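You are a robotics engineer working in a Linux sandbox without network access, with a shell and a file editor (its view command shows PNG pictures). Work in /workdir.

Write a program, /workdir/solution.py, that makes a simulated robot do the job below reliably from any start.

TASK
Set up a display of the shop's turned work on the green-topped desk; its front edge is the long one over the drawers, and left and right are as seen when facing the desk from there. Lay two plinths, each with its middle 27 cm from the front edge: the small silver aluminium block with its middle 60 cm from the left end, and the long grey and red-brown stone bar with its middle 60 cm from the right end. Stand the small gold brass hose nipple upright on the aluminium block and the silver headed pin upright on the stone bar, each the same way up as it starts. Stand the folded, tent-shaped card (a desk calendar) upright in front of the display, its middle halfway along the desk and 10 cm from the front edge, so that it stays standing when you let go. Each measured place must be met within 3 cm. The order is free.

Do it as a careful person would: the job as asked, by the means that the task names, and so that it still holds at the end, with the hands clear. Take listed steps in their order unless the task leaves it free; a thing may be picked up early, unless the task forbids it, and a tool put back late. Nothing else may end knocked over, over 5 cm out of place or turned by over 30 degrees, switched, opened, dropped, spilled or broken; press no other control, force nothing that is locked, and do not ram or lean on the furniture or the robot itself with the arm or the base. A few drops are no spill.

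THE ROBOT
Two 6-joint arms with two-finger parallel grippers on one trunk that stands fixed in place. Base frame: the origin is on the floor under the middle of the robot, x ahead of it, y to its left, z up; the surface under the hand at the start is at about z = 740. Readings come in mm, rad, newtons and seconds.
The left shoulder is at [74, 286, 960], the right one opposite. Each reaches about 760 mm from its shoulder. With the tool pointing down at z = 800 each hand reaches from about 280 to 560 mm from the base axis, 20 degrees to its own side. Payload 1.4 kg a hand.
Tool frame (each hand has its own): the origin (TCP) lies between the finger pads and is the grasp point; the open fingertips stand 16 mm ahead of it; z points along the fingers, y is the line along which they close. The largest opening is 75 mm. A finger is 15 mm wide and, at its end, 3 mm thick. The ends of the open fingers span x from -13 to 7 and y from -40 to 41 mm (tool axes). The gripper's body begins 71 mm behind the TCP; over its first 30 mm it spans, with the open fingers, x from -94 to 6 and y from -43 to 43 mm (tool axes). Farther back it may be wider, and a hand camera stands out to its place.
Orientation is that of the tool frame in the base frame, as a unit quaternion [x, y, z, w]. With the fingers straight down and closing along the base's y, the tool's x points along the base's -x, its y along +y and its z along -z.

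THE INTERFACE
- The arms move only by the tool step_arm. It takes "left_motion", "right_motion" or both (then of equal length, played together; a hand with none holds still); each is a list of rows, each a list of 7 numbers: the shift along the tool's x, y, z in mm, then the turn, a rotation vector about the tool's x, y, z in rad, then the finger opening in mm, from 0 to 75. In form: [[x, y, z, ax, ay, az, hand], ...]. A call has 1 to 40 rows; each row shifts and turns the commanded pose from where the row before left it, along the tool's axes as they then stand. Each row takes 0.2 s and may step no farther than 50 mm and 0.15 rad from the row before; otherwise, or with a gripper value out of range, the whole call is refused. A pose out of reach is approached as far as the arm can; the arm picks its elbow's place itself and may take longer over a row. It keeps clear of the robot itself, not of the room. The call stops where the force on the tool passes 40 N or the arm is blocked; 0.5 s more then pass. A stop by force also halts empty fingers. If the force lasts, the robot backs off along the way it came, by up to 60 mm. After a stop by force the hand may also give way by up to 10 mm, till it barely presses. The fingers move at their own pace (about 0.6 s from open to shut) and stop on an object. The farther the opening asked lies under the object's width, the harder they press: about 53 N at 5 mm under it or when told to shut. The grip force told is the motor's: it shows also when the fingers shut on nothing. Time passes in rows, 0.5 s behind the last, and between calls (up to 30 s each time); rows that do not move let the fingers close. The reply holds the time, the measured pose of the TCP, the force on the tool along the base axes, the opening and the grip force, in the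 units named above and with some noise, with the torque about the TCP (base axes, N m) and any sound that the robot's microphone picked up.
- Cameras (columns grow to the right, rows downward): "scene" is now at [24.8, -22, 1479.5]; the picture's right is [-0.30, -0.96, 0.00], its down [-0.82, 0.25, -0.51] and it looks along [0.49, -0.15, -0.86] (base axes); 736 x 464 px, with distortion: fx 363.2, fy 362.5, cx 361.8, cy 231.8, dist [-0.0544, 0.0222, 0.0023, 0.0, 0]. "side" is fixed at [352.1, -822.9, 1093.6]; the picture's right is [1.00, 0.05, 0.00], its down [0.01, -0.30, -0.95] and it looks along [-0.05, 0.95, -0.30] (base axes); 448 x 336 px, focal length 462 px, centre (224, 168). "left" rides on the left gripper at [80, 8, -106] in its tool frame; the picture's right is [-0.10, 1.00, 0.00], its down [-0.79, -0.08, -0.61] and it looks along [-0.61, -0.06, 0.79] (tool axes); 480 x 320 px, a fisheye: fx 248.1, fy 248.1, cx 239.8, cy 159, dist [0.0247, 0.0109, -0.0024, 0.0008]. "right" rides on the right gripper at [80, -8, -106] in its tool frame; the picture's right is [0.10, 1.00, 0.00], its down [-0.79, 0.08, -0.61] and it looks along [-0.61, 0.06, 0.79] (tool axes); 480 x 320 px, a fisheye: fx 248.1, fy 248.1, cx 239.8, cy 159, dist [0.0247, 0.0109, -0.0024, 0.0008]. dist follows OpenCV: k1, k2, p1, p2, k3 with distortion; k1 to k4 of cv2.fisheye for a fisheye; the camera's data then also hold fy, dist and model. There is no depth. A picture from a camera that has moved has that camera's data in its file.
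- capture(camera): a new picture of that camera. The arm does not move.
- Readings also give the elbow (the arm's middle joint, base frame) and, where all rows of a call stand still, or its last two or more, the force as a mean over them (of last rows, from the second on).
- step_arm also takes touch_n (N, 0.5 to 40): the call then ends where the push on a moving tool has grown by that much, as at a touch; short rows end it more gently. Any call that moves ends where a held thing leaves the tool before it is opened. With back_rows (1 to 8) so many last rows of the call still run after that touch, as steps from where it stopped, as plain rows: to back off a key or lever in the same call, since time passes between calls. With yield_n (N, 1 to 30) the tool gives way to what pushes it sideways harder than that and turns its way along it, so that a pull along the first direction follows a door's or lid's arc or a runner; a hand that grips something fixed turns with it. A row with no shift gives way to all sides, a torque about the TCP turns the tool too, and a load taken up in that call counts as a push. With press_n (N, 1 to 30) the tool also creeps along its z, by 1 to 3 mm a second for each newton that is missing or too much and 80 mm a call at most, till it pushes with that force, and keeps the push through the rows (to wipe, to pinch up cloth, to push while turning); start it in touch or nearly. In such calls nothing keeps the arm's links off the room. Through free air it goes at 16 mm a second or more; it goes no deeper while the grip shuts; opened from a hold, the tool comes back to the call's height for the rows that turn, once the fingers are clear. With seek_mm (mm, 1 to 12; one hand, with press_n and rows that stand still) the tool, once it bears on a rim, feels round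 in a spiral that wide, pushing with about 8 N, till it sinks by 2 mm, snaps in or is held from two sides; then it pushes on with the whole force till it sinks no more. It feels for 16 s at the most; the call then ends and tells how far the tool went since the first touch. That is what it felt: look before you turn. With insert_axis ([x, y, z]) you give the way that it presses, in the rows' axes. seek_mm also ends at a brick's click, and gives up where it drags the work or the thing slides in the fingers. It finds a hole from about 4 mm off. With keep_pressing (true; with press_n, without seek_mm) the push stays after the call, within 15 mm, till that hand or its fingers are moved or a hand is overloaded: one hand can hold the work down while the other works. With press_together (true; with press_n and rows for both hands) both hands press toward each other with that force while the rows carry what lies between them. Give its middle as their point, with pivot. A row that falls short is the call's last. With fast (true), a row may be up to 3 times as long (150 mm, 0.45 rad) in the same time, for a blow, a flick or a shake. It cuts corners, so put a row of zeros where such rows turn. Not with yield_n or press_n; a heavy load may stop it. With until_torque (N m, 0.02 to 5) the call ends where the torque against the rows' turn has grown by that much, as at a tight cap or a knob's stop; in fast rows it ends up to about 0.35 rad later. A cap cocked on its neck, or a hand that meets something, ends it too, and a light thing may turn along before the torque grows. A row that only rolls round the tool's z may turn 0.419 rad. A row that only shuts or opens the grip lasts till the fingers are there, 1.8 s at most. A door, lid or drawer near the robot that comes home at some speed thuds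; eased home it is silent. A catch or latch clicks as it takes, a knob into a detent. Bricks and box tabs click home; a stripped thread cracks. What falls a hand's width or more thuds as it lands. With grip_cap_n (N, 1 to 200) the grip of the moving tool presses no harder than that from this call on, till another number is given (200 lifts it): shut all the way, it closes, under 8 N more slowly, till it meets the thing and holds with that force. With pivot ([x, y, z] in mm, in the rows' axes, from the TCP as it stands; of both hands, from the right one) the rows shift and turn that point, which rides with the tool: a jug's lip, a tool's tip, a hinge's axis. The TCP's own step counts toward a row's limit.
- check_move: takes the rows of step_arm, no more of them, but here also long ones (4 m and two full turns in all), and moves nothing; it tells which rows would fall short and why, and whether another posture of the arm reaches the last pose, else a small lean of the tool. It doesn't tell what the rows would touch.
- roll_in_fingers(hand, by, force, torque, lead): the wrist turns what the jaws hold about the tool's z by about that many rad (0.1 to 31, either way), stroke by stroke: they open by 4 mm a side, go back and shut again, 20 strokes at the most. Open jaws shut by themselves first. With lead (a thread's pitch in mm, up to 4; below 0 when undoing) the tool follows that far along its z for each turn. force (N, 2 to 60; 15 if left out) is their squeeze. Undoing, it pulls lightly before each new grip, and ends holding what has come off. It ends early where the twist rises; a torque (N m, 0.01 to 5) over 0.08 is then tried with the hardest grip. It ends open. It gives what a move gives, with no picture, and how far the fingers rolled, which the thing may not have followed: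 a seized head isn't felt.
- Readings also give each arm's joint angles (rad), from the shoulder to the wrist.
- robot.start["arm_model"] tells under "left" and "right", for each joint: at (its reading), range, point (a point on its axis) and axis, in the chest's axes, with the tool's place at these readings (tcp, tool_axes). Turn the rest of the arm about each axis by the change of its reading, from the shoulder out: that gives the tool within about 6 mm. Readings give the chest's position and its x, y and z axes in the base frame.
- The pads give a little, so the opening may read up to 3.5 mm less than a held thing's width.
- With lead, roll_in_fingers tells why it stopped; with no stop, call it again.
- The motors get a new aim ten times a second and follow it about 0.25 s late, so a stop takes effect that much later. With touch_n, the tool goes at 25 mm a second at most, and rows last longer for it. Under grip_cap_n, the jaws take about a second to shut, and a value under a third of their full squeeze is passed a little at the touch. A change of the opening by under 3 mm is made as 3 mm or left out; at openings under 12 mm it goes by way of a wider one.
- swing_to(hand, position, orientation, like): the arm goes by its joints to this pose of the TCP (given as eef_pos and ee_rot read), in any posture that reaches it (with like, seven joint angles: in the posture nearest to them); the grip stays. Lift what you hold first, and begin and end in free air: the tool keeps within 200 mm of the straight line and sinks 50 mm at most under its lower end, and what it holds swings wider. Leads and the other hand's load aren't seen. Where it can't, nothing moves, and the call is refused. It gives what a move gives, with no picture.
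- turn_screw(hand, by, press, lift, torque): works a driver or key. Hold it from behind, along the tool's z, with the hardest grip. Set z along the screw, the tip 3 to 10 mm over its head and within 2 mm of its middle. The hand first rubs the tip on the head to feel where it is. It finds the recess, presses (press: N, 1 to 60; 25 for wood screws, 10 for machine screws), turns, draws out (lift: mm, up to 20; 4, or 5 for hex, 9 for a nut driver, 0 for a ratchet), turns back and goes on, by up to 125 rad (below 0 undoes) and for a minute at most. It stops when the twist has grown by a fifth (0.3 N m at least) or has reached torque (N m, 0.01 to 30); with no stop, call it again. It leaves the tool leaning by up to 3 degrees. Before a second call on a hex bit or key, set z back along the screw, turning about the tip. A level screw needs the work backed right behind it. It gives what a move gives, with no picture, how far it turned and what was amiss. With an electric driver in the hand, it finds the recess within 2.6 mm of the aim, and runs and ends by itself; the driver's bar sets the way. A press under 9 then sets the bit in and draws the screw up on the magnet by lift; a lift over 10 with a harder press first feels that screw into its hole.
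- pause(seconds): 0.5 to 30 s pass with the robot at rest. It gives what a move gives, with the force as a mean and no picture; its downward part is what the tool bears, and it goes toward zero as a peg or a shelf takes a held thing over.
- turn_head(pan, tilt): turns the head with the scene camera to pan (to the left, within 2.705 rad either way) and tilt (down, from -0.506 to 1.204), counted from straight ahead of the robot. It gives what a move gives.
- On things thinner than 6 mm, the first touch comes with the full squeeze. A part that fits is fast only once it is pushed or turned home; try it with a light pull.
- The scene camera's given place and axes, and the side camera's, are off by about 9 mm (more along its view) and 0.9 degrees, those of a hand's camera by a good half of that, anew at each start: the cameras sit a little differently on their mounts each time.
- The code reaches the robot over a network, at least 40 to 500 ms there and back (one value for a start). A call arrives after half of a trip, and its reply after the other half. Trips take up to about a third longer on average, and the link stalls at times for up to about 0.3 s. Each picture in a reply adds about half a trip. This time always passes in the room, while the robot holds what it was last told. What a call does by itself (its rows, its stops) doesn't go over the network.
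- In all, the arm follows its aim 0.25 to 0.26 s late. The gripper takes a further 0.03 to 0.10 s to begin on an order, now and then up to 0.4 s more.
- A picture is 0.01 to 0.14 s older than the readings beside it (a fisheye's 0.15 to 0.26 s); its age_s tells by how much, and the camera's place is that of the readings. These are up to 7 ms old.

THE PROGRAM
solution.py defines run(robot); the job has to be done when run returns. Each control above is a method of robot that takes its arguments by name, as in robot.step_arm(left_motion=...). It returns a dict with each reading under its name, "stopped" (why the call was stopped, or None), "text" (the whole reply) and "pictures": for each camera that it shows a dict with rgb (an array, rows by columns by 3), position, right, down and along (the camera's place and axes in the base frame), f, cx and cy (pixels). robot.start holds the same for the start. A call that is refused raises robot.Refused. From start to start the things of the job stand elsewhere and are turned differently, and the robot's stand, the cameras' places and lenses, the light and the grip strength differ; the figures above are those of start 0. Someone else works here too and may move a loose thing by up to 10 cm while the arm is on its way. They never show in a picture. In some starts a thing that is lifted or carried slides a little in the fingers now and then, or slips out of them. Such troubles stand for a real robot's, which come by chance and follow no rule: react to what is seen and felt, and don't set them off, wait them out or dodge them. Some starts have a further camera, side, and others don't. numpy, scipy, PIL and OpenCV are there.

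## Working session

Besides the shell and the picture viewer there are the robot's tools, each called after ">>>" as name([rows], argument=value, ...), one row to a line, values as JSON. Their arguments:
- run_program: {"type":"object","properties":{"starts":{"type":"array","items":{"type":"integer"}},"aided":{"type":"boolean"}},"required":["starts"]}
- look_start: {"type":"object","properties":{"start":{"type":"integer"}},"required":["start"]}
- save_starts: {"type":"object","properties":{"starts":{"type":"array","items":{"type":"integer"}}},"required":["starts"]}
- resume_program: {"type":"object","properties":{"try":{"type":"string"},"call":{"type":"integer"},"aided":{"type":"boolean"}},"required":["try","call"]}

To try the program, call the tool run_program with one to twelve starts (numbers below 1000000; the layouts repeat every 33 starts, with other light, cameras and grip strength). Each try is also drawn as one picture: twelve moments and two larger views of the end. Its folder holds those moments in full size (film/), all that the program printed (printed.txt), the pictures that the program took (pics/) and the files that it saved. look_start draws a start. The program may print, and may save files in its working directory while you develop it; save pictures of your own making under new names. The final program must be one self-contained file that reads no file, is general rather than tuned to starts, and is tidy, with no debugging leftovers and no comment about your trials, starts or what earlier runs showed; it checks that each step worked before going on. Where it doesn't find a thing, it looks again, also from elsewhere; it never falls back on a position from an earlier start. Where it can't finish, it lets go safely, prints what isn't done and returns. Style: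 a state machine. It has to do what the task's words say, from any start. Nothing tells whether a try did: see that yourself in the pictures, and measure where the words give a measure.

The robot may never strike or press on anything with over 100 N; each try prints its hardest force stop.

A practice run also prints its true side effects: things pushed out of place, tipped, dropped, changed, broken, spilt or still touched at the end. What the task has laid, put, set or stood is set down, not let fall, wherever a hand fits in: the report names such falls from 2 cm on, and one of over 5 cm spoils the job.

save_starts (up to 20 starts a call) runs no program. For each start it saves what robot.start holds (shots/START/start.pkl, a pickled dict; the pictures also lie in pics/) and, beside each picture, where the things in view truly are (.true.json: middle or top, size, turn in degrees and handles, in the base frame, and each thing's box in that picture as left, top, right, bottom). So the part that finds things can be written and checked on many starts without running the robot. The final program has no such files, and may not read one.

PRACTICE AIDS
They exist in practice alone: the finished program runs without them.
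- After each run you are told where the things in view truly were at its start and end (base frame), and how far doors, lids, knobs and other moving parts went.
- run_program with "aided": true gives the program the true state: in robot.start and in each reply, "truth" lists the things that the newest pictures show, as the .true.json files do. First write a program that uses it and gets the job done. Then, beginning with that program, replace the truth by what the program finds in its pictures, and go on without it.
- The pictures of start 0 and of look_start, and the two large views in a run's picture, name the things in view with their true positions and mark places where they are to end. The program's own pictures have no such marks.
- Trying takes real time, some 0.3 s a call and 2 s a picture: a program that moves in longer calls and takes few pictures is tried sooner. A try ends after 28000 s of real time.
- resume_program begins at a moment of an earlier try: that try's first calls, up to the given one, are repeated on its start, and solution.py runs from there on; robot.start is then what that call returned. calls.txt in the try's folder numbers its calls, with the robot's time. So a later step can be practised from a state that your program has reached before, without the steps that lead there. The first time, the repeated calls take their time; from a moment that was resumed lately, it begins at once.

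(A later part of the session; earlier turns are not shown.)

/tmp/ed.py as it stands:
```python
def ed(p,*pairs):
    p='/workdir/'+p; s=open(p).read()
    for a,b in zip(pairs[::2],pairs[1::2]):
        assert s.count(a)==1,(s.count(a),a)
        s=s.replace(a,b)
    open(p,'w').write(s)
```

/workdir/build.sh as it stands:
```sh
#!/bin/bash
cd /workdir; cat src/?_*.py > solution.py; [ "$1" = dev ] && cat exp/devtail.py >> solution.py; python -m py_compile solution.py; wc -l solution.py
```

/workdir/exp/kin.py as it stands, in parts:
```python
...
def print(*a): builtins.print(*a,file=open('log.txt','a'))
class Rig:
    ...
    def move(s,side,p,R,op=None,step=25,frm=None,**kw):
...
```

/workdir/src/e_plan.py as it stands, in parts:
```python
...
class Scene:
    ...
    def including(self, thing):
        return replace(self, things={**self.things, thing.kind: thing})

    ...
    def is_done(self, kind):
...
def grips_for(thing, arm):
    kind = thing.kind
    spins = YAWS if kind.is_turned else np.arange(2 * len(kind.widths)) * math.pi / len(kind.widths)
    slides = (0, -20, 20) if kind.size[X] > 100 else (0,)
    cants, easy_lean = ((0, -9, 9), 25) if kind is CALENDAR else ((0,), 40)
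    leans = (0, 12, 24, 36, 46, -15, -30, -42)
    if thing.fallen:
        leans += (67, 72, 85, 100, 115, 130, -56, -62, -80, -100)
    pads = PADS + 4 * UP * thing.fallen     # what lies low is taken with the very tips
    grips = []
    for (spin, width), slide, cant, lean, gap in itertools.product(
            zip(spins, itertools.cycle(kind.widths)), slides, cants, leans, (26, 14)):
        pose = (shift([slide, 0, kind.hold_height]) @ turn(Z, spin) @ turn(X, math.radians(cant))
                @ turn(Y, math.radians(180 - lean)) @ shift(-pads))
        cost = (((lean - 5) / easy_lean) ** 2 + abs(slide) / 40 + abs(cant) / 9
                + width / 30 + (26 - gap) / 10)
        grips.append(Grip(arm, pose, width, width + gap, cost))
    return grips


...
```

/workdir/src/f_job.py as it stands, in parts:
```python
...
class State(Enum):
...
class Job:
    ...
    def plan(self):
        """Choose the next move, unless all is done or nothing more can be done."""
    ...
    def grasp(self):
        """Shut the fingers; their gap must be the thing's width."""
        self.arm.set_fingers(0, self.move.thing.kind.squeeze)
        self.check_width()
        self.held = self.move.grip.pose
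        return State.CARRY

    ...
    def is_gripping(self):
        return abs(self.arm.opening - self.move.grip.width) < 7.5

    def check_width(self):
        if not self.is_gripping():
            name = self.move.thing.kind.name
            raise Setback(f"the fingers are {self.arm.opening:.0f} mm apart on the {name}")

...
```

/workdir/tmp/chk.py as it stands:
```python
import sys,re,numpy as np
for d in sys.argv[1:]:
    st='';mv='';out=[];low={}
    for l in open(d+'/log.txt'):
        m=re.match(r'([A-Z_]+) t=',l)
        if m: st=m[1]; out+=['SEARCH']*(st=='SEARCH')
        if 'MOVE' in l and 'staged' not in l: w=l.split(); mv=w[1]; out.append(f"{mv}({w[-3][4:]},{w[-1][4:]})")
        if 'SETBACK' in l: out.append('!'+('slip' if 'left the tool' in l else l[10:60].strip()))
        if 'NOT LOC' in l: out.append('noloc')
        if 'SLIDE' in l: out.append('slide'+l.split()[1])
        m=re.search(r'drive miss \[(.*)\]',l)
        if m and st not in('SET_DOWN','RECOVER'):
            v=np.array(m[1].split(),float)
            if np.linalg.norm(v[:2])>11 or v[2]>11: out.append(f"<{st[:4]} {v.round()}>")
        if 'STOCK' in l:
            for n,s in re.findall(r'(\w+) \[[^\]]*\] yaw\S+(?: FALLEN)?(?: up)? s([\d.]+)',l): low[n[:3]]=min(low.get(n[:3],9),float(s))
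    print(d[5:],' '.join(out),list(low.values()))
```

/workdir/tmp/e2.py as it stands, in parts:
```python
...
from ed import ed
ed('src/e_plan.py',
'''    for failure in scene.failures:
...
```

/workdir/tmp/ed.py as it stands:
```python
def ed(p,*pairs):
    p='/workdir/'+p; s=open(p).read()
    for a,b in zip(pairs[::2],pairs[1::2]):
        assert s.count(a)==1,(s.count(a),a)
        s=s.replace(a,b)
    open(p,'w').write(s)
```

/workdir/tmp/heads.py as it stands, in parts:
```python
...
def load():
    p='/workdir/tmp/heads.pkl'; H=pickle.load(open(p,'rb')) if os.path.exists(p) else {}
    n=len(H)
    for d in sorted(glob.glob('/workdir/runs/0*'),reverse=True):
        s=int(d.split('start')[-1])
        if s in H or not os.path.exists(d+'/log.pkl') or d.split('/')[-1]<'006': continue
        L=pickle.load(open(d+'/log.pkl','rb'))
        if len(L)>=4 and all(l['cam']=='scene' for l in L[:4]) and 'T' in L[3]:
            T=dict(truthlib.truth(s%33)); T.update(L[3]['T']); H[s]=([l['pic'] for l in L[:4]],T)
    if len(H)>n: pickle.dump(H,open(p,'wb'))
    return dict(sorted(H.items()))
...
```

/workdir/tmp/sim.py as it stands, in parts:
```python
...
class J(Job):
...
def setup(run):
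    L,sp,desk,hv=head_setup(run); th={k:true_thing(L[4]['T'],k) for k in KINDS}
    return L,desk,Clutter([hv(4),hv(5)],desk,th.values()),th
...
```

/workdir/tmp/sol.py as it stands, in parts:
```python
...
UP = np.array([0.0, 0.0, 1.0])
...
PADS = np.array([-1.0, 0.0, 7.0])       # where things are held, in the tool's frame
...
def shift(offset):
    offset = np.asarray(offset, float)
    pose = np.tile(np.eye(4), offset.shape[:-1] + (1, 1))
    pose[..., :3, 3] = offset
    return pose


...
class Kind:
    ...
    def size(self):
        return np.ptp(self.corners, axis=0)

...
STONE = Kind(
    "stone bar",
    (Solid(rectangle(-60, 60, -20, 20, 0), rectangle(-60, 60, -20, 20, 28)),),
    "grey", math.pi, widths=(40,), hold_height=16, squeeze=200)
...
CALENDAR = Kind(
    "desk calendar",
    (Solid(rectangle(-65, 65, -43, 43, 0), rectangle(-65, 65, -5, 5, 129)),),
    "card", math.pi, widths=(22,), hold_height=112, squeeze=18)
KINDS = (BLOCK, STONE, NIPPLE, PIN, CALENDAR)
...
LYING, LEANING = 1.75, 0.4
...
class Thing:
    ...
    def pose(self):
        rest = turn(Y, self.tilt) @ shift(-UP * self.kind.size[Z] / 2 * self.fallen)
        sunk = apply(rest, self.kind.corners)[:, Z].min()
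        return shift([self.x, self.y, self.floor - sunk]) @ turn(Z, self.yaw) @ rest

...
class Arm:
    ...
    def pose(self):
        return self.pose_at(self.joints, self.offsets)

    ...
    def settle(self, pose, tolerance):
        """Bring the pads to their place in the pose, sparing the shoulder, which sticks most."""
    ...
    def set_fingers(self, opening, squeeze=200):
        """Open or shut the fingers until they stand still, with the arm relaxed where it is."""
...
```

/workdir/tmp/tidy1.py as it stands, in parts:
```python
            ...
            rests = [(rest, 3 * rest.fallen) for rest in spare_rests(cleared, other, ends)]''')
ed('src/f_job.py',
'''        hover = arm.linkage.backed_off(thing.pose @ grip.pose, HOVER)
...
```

```bash
cd /workdir; python tmp/chk.py runs/016*; grep -n -B32 -A30 "24 mm apart" runs/016_start83/log.txt | cut -c1-230
```

```text
016_start80 block(24,1.9) bar(-30,2.6) pin(24,1.6) calendar(0,0.9) nipple(46,6.2) [0.67, 0.66, 0.8, 0.59, 0.76]
016_start82 block(24,1.7) bar(0,1.5) slide4.5 nipple(0,1.2) calendar(0,0.9) pin(46,3.1) [0.62, 0.64, 0.86, 0.56, 0.79]
016_start83 block(24,1.9) nipple(24,1.3) bar(36,2.3) pin(24,1.6) !the fingers are 24 mm apart on the headed pin pin(24,1.7) calendar(0,0.9) !slip calendar(0,0.8) [0.62, 0.69, 0.69, 0.63, 0.69]
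016_start84 block(12,1.4) bar(12,1.5) !the stone bar is not where it was bar(12,1.5) nipple(12,1.0) pin(0,1.5) calendar(12,2.1) slide16.5 [0.67, 0.58, 0.82, 0.59, 0.72]
016_start85 bar(0,1.5) block(36,2.3) nipple(0,1.3) pin(0,1.3) !the headed pin is not where it was pin(0,1.3) calendar(0,0.9) [0.66, 0.63, 0.85, 0.54, 0.73]
016_start86 block(0,1.7) !slip block(0,1.7) bar(12,1.5) nipple(0,1.0) pin(12,1.4) slide19.5 calendar(0,0.9) [0.61, 0.56, 0.83, 0.55, 0.67]
016_start87 block(0,1.4) bar(0,1.4) nipple(0,0.9) pin(0,1.3) calendar(0,0.9) [0.67, 0.6, 0.82, 0.58, 0.73]
016_start88 block(12,1.5) bar(12,1.6) !the stone bar is not where it was bar(0,1.6) slide4.5 nipple(24,1.3) pin(-15,1.6) calendar(0,0.9) [0.59, 0.7, 0.79, 0.56, 0.74]
016_start89 block(0,1.4) nipple(0,0.9) bar(12,4.4) pin(0,1.3) !the headed pin is not where it was pin(0,1.3) calendar(-15,1.5) [0.67, 0.63, 0.88, 0.63, 0.67]
016_start91 bar(24,1.8) block(12,3.4) nipple(12,1.1) pin(0,1.4) calendar(0,0.9) [0.59, 0.58, 0.9, 0.62, 0.71]
016_start92 block(12,1.9) noloc bar(24,1.7) nipple(0,1.0) pin(12,1.4) calendar(0,0.9) [0.6, 0.64, 0.81, 0.52, 0.62]
016_start94 bar(24,1.7) pin(-15,1.6) block(36,4.3) nipple(0,1.2) !the hose nipple is not where it was nipple(-15,1.2) calendar(-15,2.4) slide13.5 [0.66, 0.54, 0.86, 0.57, 0.6]
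200-        drive [ 574.1 -102.9  760.4] lag [ 0.1 -1.6  0. ] F [2.6, 0.5, -1.3] op 39.9
201-        drive [ 574.5 -102.8  760.4] lag [ 0.5 -1.4  0.1] F [-2.5, -1.3, -0.4] op 65.7
202-WITHDRAW t=173 real=297
203-        drive [ 573.8 -123.5  823.1] lag [-3.1  0.3 -9.7] F [-6.0, -0.2, -2.9] op 65.7
204-        drive miss [-1.2  0.5 -4.1]
205-    look 34 ok [ 574. -121.  824.] op 65.7 mount [ 4.4 -0.8 -6.9] 
206-        drive [  63.9 -516.9  982.5] lag [ 0.7 -2.1  1.4] F [0.0, 0.6, 1.1] op 65.7
207-        drive miss [-0.  -0.   2.7]
208-SURVEY t=182 real=308
209-  STOCK block [570. 103.] yaw90 s0.66 err[-0.9  0. ] | bar [574. -95.] yaw90 s0.72 err[-0.2  0.6] | nipple [568. 104.] yaw-1 up s0.76 err[0.1 0.4] | pin [ 571. -315.] yaw0 s0.63 err[-1.4  0.7] | calendar [501. 357.] yaw-91 s0.
210-PLAN t=185 real=319
211-  MOVE pin [ 571. -315.] yaw0 s0.63 err[-1.4  0.7] -> [574. -95.] yaw0 tilt0.0 right lean24 op40 cost1.6
212-APPROACH t=185 real=324
213-        drive [ 551.8 -319.7  943.4] lag [-3.5 -1.8  4.1] F [-4.6, 0.1, -0.3] op 39.9
214-        drive miss [-1.1  0.4  3.4]
215-    look 37 ok [ 551. -319.  945.] op 39.9 mount [ 4.3 -0.9 -6.9] 
216-        drive [ 552.7 -320.4  840.1] lag [ 0.9 -1.1  8.7] F [0.4, 0.1, 2.1] op 39.9
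217-        drive miss [-0.2 -0.4  3.7]
218-    look 38 ok [ 553. -320.  840.] op 39.9 mount [ 4.5 -0.8 -6.9] 
219-    fit 1 pin [ 573. -316.] yaw0 s0.74 err[0.6 0. ]
220-    fit 3 pin [ 571. -316.] yaw0 s0.68 err[-0.7  0.1]
221-        drive [ 564.1 -318.5  766.3] lag [-3.5 -2.5  3.3] F [-5.4, 0.2, 1.5] op 39.9
222-        drive miss [-3.5 -1.6 -1.7]
223-    look 39 ok [ 564. -318.  767.] op 39.9 mount [ 4.5 -0.8 -6.8] 
224-    fit 1 pin [ 573. -316.] yaw0 s0.72 err[0.6 0.1]
225-    fit 3 pin [ 572. -316.] yaw0 s0.71 err[0.  0.1]
226-        drive [ 568.3 -318.3  767.7] lag [ 0.6 -2.5  5.6] F [2.6, -1.1, -0.4] op 39.9
227-        drive miss [-0.  -1.4 -0.3]
228-GRASP t=204 real=350
229-        drive [ 568.  -318.3  767.2] lag [ 0.2 -0.   0.9] F [2.9, 0.3, 0.2] op 39.9
230-        drive [ 568.3 -317.9  766.9] lag [0.4 0.3 0.6] F [2.2, 0.1, 0.0] op 24.4
231-        drive [ 568.3 -317.9  766.9] lag [0.4 0.3 0.6] F [2.2, -0.8, 0.4] op 24.4
232:  SETBACK the fingers are 24 mm apart on the headed pin
233-RECOVER t=207 real=356
234-        drive [ 568.3 -317.9  766.9] lag [ 0.4 -0.   1.4] F [1.7, 0.0, 0.3] op 24.4
235-        drive [ 568.5 -318.   767. ] lag [ 0.7 -0.1  1.4] F [1.6, -0.2, 0.3] op 40.3
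236-WITHDRAW t=210 real=360
237-        drive [ 551.5 -320.3  829.7] lag [ -4.3   2.5 -10.8] F [5.8, -0.2, -2.7] op 40.3
238-        drive miss [-2.6  1.6 -5.8]
239-    look 40 ok [ 552. -319.  829.] op 40.3 mount [ 4.6 -0.8 -6.7] 
240-        drive [  67.8 -510.5  981.4] lag [ 0.1 -0.2  3.2] F [2.0, 2.3, 1.2] op 40.3
241-        drive miss [-0.9  1.2  4.9]
242-SURVEY t=217 real=370
243-  STOCK block [570. 103.] yaw90 s0.75 err[-0.9  0. ] | bar [574. -95.] yaw90 s0.73 err[-0.2  0.6] | nipple [568. 104.] yaw7 up s0.77 err[ 0.1 -0.3] | pin [ 572. -317.] yaw0 s0.71 err[-0.1 -0.3] | calendar [501. 357.] yaw-90 s0
244-PLAN t=220 real=378
245-  MOVE pin [ 572. -317.] yaw0 s0.71 err[-0.1 -0.3] -> [574. -95.] yaw15 tilt0.0 right lean24 op40 cost1.7
246-APPROACH t=220 real=381
247-        drive [ 554.8 -313.5  936.7] lag [-0.9 -2.   2.2] F [-11.0, -1.5, -3.5] op 40.3
248-        drive miss [ 0.5 -1.  -3.4]
249-    look 43 ok [ 554. -313.  937.] op 40.3 mount [ 4.7 -0.8 -6.7] 
250-        drive [ 553.5 -311.9  836.8] lag [ 1.2 -0.7  6.7] F [-3.6, 0.5, 2.0] op 40.3
251-        drive miss [-0.7  0.7  0.4]
252-    look 44 ok [ 554. -313.  838.] op 40.3 mount [ 4.8 -0.7 -6.9] 
253-    fit 1 pin [ 573. -317.] yaw0 s0.78 err[ 0.6 -0.3]
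254-    fit 3 pin [ 571. -317.] yaw0 s0.71 err[-0.8 -0.3]
255-        drive [ 566.4 -316.3  768.6] lag [-1.2  2.7  4.9] F [-9.6, 0.1, 2.3] op 40.3
256-        drive miss [-1.2  0.1  0.6]
257-    look 45 ok [ 566. -314.  768.] op 40.3 mount [ 4.8 -0.7 -6.8] 
258-    fit 1 pin [ 572. -317.] yaw0 s0.75 err[ 0.5 -0.3]
259-    fit 3 pin [ 573. -317.] yaw0 s0.74 err[ 0.6 -0.3]
260-        drive [ 569.6 -314.8  768.9] lag [3.5 4.2 8. ] F [0.6, 1.5, 2.1] op 40.3
261-        drive miss [0.7 1.5 0.9]
262-GRASP t=240 real=409
```

```bash
cd /workdir && for s in 84 86 94; do echo == $s; grep -v "drive" runs/016_start$s/log.txt | grep -B9 -A8 "SLIDE 1" | cut -c1-170; done; echo; grep -v drive runs/016_start80/log.txt | tail -n 36 | cut -c1-190
```

```text
== 84
    look 52 ok [349. 287. 860.] op 48.1 mount [-4.5 -1.4  5.5] 
    fit 1 calendar [346. 310.] yaw90 s0.65 err[-0.3  0.7]
    fit 3 calendar [346. 310.] yaw90 s0.63 err[0.4 1.4]
GRASP t=336 real=546
CARRY t=342 real=553
      TRUE desk calendar [345.0, 304.0, 815.0] yaw 91.0 tilt 10 [740.0, 890.0]
    look 53 ok [345. 289. 873.] op 21.8 mount [-4.5 -1.4  5.5] held err(world) [-0.1 -7.6 -3.8]
      TRUE desk calendar [343.0, 206.0, 815.0] yaw 31.0 tilt 10 [740.0, 891.0]
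    look 54 ok [331. 198. 874.] op 21.8 mount [-4.5 -1.4  5.5] held err(world) [-7.2 -4.1 -4.6]
    SLIDE 16.5
      TRUE desk calendar [337.0, 200.0, 831.0] yaw 31.0 tilt 17 [749.0, 912.0]
      TRUE desk calendar [348.0, 65.0, 828.0] yaw -59.0 tilt 18 [746.0, 910.0]
    look 55 ok [343.  72. 888.] op 21.5 mount [-4.5 -1.4  5.5] held err(world) [-6.4 11.7 10.6]
      TRUE desk calendar [355.0, 16.0, 829.0] yaw -89.0 tilt 18 [747.0, 911.0]
    look 56 ok [354.  25. 891.] op 21.5 mount [-4.5 -1.4  5.5] held err(world) [ 0.8 13.4  9.2]
SET_DOWN t=361 real=587
      TRUE desk calendar [355.0, 5.0, 810.0] yaw -89.0 tilt 4 [740.0, 879.0]
      TRUE desk calendar [356.0, 2.0, 805.0] yaw -89.0 tilt 0 [740.0, 870.0]
== 86
    fit 1 pin [ 431. -240.] yaw0 s0.70 err[-0.5 -1. ]
    fit 3 pin [ 431. -240.] yaw0 s0.67 err[-0.5 -1. ]
GRASP t=274 real=461
CARRY t=278 real=467
      TRUE headed pin [430.0, -239.0, 771.0] yaw -166.0 tilt 0 [751.0, 791.0]
    look 51 ok [ 429. -241.  779.] op 12.8 mount [ 0.9 -1.  -3.4] held err(world) [-0.9  1.1  0.2]
      TRUE headed pin [455.0, -91.0, 764.0] yaw -164.0 tilt 1 [744.0, 784.0]
      TRUE headed pin [455.0, -90.0, 766.0] yaw -164.0 tilt 1 [746.0, 786.0]
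    look 52 ok [454. -91. 791.] op 12.7 mount [ 0.9 -1.  -3.4] held err(world) [ -1.4   0.2 -16.5]
    SLIDE 19.5
      TRUE headed pin [452.0, -87.0, 786.0] yaw -164.0 tilt 1 [766.0, 806.0]
      TRUE headed pin [514.0, -99.0, 808.0] yaw -164.0 tilt 0 [788.0, 828.0]
    look 53 ok [ 513. -101.  833.] op 12.6 mount [ 0.9 -1.  -3.4] held err(world) [-1.8  0.9  2.8]
SET_DOWN t=290 real=491
      TRUE headed pin [518.0, -100.0, 806.0] yaw -164.0 tilt 1 [786.0, 826.0]
      TRUE headed pin [517.0, -101.0, 788.0] yaw -164.0 tilt 0 [768.0, 808.0]
WITHDRAW t=296 real=500
    look 54 ok [ 507. -105.  881.] op 39.6 mount [ 1.  -0.9 -3.3] 
== 94
    fit 3 calendar [529. 256.] yaw-91 s0.86 err[ 1.  -0.7]
    look 52 ok [530. 235. 859.] op 48.1 mount [-2.  -1.5  0.2] 
    fit 1 calendar [529. 257.] yaw-90 s0.88 err[ 1. -0.]
    fit 3 calendar [529. 257.] yaw-90 s0.90 err[ 1. -0.]
GRASP t=290 real=491
CARRY t=296 real=499
      TRUE desk calendar [527.0, 252.0, 813.0] yaw 91.0 tilt 6 [741.0, 885.0]
      TRUE desk calendar [527.0, 252.0, 816.0] yaw 91.0 tilt 7 [743.0, 888.0]
    look 53 ok [528. 235. 873.] op 22.0 mount [-2.  -1.5  0.2] held err(world) [-1.2 -3.4 -2.9]
    SLIDE 13.5
      TRUE desk calendar [527.0, 252.0, 831.0] yaw 91.0 tilt 7 [758.0, 903.0]
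      TRUE desk calendar [432.0, 232.0, 827.0] yaw 90.0 tilt 7 [755.0, 900.0]
    look 54 ok [434. 214. 885.] op 22.0 mount [-2.  -1.5  0.2] held err(world) [-1.6 -3.1 10.1]
      TRUE desk calendar [331.0, 109.0, 828.0] yaw 91.0 tilt 7 [756.0, 901.0]
    look 55 ok [332.  92. 885.] op 22.0 mount [-2.  -1.5  0.2] held err(world) [-1.5 -3.7 11.3]
      TRUE desk calendar [355.0, 46.0, 830.0] yaw 91.0 tilt 8 [757.0, 903.0]
    look 56 ok [356.  29. 886.] op 22.0 mount [-2.  -1.5  0.2] held err(world) [-1.4 -3.8 12.1]
SET_DOWN t=309 real=522

    look 44 ok [403.  52. 929.] op 48.0 mount [2.8 1.9 4. ] 
SURVEY t=256 real=452
  STOCK block [573. 149.] yaw95 s0.72 err[0.5 0.9] | bar [575. -47.] yaw91 s0.68 err[ 0.1 -0.2] | nipple [ 488. -230.] yaw34 s0.94 err[1. 0.] | pin [575. -48.] yaw0 up s0.68 err[-1.9 -1.8] |
PLAN t=259 real=463
  MOVE nipple [ 488. -230.] yaw34 s0.94 err[1. 0.] -> [573. 149.] yaw60 tilt0.0 left lean46 op42 cost6.2
APPROACH t=259 real=465
    look 47 ok [ 466. -204.  943.] op 41.9 mount [2.9 1.9 3.8] 
    look 48 ok [ 471. -202.  836.] op 41.9 mount [3.  1.8 3.8] 
    fit 1 nipple [ 489. -231.] yaw34 s0.85 err[ 1.7 -0.7]
    fit 3 nipple [ 488. -230.] yaw34 s0.88 err[1. 0.]
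    look 49 ok [ 489. -224.  770.] op 41.9 mount [3.  1.9 3.7] 
    fit 1 nipple [ 489. -231.] yaw34 s0.80 err[ 1.7 -0.7]
    fit 3 nipple [ 489. -231.] yaw34 s0.83 err[ 1.7 -0.7]
GRASP t=281 real=492
CARRY t=285 real=497
      TRUE hose nipple [483.0, -225.0, 759.0] yaw -56.0 tilt 2 [744.0, 775.0]
      TRUE hose nipple [486.0, -229.0, 776.0] yaw -56.0 tilt 1 [761.0, 792.0]
    look 50 ok [ 483. -223.  784.] op 22.9 mount [3.  1.9 3.7] held err(world) [-0.1 -1.   6.6]
      TRUE hose nipple [627.0, -45.0, 790.0] yaw -42.0 tilt 1 [775.0, 805.0]
      TRUE hose nipple [627.0, -46.0, 795.0] yaw -42.0 tilt 1 [780.0, 810.0]
    look 51 ok [625. -42. 806.] op 22.9 mount [3.  1.9 3.7] held err(world) [-1.   0.1  3.6]
      TRUE hose nipple [599.0, 110.0, 785.0] yaw -33.0 tilt 2 [769.0, 800.0]
      TRUE hose nipple [599.0, 109.0, 788.0] yaw -33.0 tilt 2 [773.0, 804.0]
      TRUE hose nipple [601.0, 109.0, 792.0] yaw -33.0 tilt 2 [776.0, 808.0]
      TRUE hose nipple [602.0, 108.0, 793.0] yaw -33.0 tilt 2 [777.0, 808.0]
    look 52 ok [597. 112. 801.] op 22.9 mount [3.  1.9 3.7] held err(world) [ 0.8 -0.8  5.5]
      TRUE hose nipple [572.0, 151.0, 789.0] yaw -30.0 tilt 1 [774.0, 805.0]
      TRUE hose nipple [570.0, 150.0, 793.0] yaw -31.0 tilt 2 [777.0, 808.0]
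    look 53 ok [567. 152. 802.] op 22.9 mount [3.  1.9 3.7] held err(world) [-1.5  0.4  3.9]
SET_DOWN t=306 real=533
      TRUE hose nipple [574.0, 149.0, 775.0] yaw -31.0 tilt 0 [760.0, 790.0]
WITHDRAW t=310 real=539
    look 54 ok [548. 161. 853.] op 41.9 mount [3.  1.9 3.8] 
SURVEY t=319 real=548
  STOCK block [572. 148.] yaw95 s0.67 err[-0.8  0.2] | bar [574. -47.] yaw90 s0.69 err[-0.6  0.5] | nipple [575. 149.] yaw83 up s0.80 err[ 0.8 -0.1] | pin [575. -47.] yaw0 up s0.69 err[-1.9 
PLAN t=322 real=560
```

```bash
cd /workdir && cat > tmp/e3.py <<'EOF'
import sys; sys.path.insert(0,'/workdir/tmp')
from ed import ed
ed('src/e_plan.py',
'''    slides = (0, -20, 20) if kind.size[X] > 100 else (0,)
''',
'''    slides = {STONE: (0, -20, 20), CALENDAR: (0, -10, 10)}.get(kind, (0,))
''',
'''abs(slide) / 40 + abs(cant) / 9''', '''bool(slide) / 2 + bool(cant)''')
ed('src/f_job.py',
'''        """Shut the fingers; their gap must be the thing's width."""
        self.arm.set_fingers(0, self.move.thing.kind.squeeze)
        self.check_width()
        self.held = self.move.grip.pose
''',
'''        """Shut the fingers; their gap must be the thing's width. If it is more, they may have
        met the thing's wider foot, and try once more a little higher."""
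        arm, thing, grip = self.arm, self.move.thing, self.move.grip
        arm.set_fingers(0, thing.kind.squeeze)
        if arm.opening > grip.width and not self.is_gripping():
            grip = replace(grip, pose=shift(6 * UP) @ grip.pose)
            arm.set_fingers(grip.opening)
            arm.settle(thing.pose @ grip.pose, 2)
            arm.set_fingers(0, thing.kind.squeeze)
        self.check_width()
        self.move, self.held = replace(self.move, grip=grip), grip.pose
''')
EOF
python tmp/e3.py; ./build.sh dev; cat tmp/heads.py; cat > tmp/sim3.py <<'EOF'
from sim import *
import glob
runs=sorted(glob.glob('/workdir/runs/01[456]_start*'))[int(sys.argv[1])::2]
for run in runs:
    L,desk,cl,th=setup(run.split('/')[-1]) if False else setup(run)
    j=J(desk,cl,th); out=[]
    while True:
        st=j.plan()
        if st is State.FINISHED: break
        if st is State.SEARCH: j.searched=True; out.append('S'); continue
        m=j.move; j.searched=False; r=replace(m.rest,tilt=LYING*m.rest.fallen); j.scene=j.scene.including(r)
        p=(m.grip.pose@[*PADS,1])[:3]
        out.append(f"{m.thing.kind.name.split()[-1][:3]}{'' if j.scene.is_done(r.kind) else '~'}{m.cost:.1f}"+(f"[sl{p[0]:.0f} z{m.grip.pose[:3,2].round(1)}]" if r.kind is CALENDAR else ''))
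    print(run[-7:],all(j.scene.is_done(k) for k in KINDS),' '.join(out),flush=True)
EOF
grep -n "def head_setup" -A10 tmp/*.py | head -30
```

```text
1768 solution.py
# cache of the four mapping views of every distinct start
from dev import *
import truthlib
def load():
    p='/workdir/tmp/heads.pkl'; H=pickle.load(open(p,'rb')) if os.path.exists(p) else {}
    n=len(H)
    for d in sorted(glob.glob('/workdir/runs/0*'),reverse=True):
        s=int(d.split('start')[-1])
        if s in H or not os.path.exists(d+'/log.pkl') or d.split('/')[-1]<'006': continue
        L=pickle.load(open(d+'/log.pkl','rb'))
        if len(L)>=4 and all(l['cam']=='scene' for l in L[:4]) and 'T' in L[3]:
            T=dict(truthlib.truth(s%33)); T.update(L[3]['T']); H[s]=([l['pic'] for l in L[:4]],T)
    if len(H)>n: pickle.dump(H,open(p,'wb'))
    return dict(sorted(H.items()))
if __name__=='__main__':
    G=Grid((150,-850),(1050,850),5); ims=[]
    for s,(pics,T) in load().items():
        views=[View(p) for p in pics]
        f=from_above(views,lambda view:view.foreign,G.points,unseen=1)
        im=g8(f[::-1,::-1]); cv2.putText(im,str(s),(3,14),0,0.5,(0,0,255),1); ims.append(im)
    while len(ims)%4: ims.append(ims[0]*0)
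    cv2.imwrite('b.png',np.vstack([np.hstack(ims[i:i+4]) for i in range(0,len(ims),4)]))
tmp/p1.py:2:def head_setup(run):
tmp/p1.py-3-    L=pickle.load(open(f'/workdir/runs/{run}/log.pkl','rb'))
tmp/p1.py-4-    views=[View(l['pic']) for l in L[:4]]; sp=SpeckleMap(views); desk=Desk(views)
tmp/p1.py-5-    def hv(i):
tmp/p1.py-6-        v=View(L[i]['pic']); v.pose=v.told@sp.mount; return v
tmp/p1.py-7-    return L,sp,desk,hv
tmp/p1.py-8-if __name__=='__main__':
tmp/p1.py-9-  ims=[]
tmp/p1.py-10-  for run in ('008_start16','008_start10','007_start9'):
tmp/p1.py-11-    L,sp,desk,hv=head_setup(run)
tmp/p1.py-12-    idx=[i for i,l in enumerate(L) if l['cam']=='scene' and i>3]
```

```bash
cd /workdir/tmp && sed -i 's/ if False else setup(run)//' sim3.py && (timeout 570 python sim3.py 0 > o0.txt 2>&1 &  timeout 570 python sim3.py 1 > o1.txt 2>&1; wait); cut -c1-150 o0.txt o1.txt
```

```text
start39 True bar2.9 pin2.0 blo9.3 nip1.6 cal1.9[sl0 z[ 0.3 -0.  -1. ]]
start48 True bar2.3 blo2.9 nip1.3 pin1.6 cal4.9[sl10 z[ 0.3 -0.2 -1. ]]
start60 True blo1.6 bar1.5 nip1.0 pin1.4 cal0.9[sl0 z[-0.  0. -1.]]
start63 True bar1.5 blo1.8 nip1.0 pin1.3 cal0.9[sl0 z[-0.  0. -1.]]
start66 True bar1.9 blo2.6 nip1.3 pin1.6 cal0.9[sl0 z[ 0.2  0.  -1. ]]
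start68 True blo2.0 nip1.6 bar2.6 pin2.0 cal0.9[sl0 z[-0.  0. -1.]]
start70 True blo2.3 nip1.3 bar2.3 pin1.6 cal0.9[sl0 z[-0.  0. -1.]]
start73 True blo1.4 nip1.3 bar1.5 pin1.3 cal0.9[sl0 z[-0.  0. -1.]]
start76 True blo1.7 bar1.5 nip1.6 pin1.4 cal0.8[sl0 z[-0.  0. -1.]]
start78 True blo1.4 bar1.5 nip0.9 pin1.3 cal0.9[sl0 z[-0.  0. -1.]]
start80 True blo1.8 bar2.7 pin1.6 cal0.9[sl0 z[-0.  0. -1.]] nip5.9
start83 True blo1.9 nip1.3 bar2.6 pin1.6 cal0.9[sl0 z[-0.  0. -1.]]
start85 True bar1.5 blo2.3 nip1.4 pin1.3 cal0.9[sl0 z[-0.2  0.  -1. ]]
start87 True blo1.5 bar1.4 nip0.9 pin1.3 cal1.5[sl0 z[ 0.3 -0.  -1. ]]
start89 True blo1.4 nip1.0 bar3.6 pin1.3 cal0.9[sl0 z[-0.  0. -1.]]
start92 True bar1.5 blo1.8 nip1.0 pin1.4 cal0.9[sl0 z[-0.  0. -1.]]
start41 True blo1.4 bar1.8 nip1.0 pin1.3 cal0.9[sl0 z[-0.  0. -1.]]
start57 True blo1.7 nip1.0 bar1.7 pin1.6 cal0.9[sl0 z[-0.  0. -1.]]
start62 True bar1.5 pin1.4 blo4.5 nip1.0 cal0.8[sl0 z[-0.  0. -1.]]
start65 True bar1.7 blo2.0 nip1.4 pin1.5 cal0.9[sl0 z[-0.2  0.  -1. ]]
start67 True bar1.4 blo1.6 nip1.6 pin1.4 cal0.9[sl0 z[-0.  0. -1.]]
start69 True bar1.6 blo2.3 nip1.3 pin1.3 cal0.8[sl0 z[ 0.  0. -1.]]
start71 True blo1.7 bar1.7 nip1.0 pin1.5 cal0.9[sl0 z[-0.  0. -1.]]
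start75 True blo1.4 bar1.5 nip1.3 pin1.4 cal0.9[sl0 z[-0.  0. -1.]]
start77 True blo2.0 nip1.3 bar2.3 pin1.6 cal0.9[sl0 z[-0.  0. -1.]]
start79 True blo1.5 bar1.5 nip1.1 pin1.7 cal0.9[sl0 z[-0.  0. -1.]]
start82 True blo1.7 bar1.5 nip1.2 cal0.9[sl0 z[-0.  0. -1.]] pin2.8
start84 True blo1.4 bar1.5 nip1.0 pin1.6 cal2.5[sl0 z[ 0.3 -0.2 -1. ]]
start86 True blo1.7 bar1.5 nip1.0 pin1.4 cal0.9[sl0 z[-0.  0. -1.]]
start88 True blo1.5 bar1.6 nip1.3 pin1.6 cal0.9[sl0 z[-0.  0. -1.]]
start91 True bar1.7 blo3.5 nip1.1 pin1.4 cal0.9[sl0 z[-0.  0. -1.]]
start94 True bar2.1 pin1.5 blo4.1 nip1.0 cal3.0[sl0 z[ 0.3 -0.2 -1. ]]
```

```bash
cd /workdir && ./build.sh && awk 'length>100' solution.py; grep -n -i "truth\|open(\|pickle\|start [0-9]\|trial\|print(" solution.py; tail -5 solution.py
```

```text
1683 solution.py
687:        trials = []
694:            trials.append(replace(thing, x=x, y=y, score=scores.max()))
695:        guess = max(trials, key=lambda trial: trial.score)
1436:                print(f"{state.name}: {setback}")
1440:        print("Not seen in its place: " + ", ".join(undone) if undone else "The display is set up.")
1608:        hint, trials = self.hints.get(kind), [(self.head_views, CREDIBLE)]
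1610:            trials.insert(0, ([self.head_views[-1], self.parting_view], CERTAIN))
1611:        for views, least in trials if hint else ():
        self.held = np.linalg.solve(shift(-slide * UP) @ pose, tool)


def run(robot):
    Job(robot).run()
```

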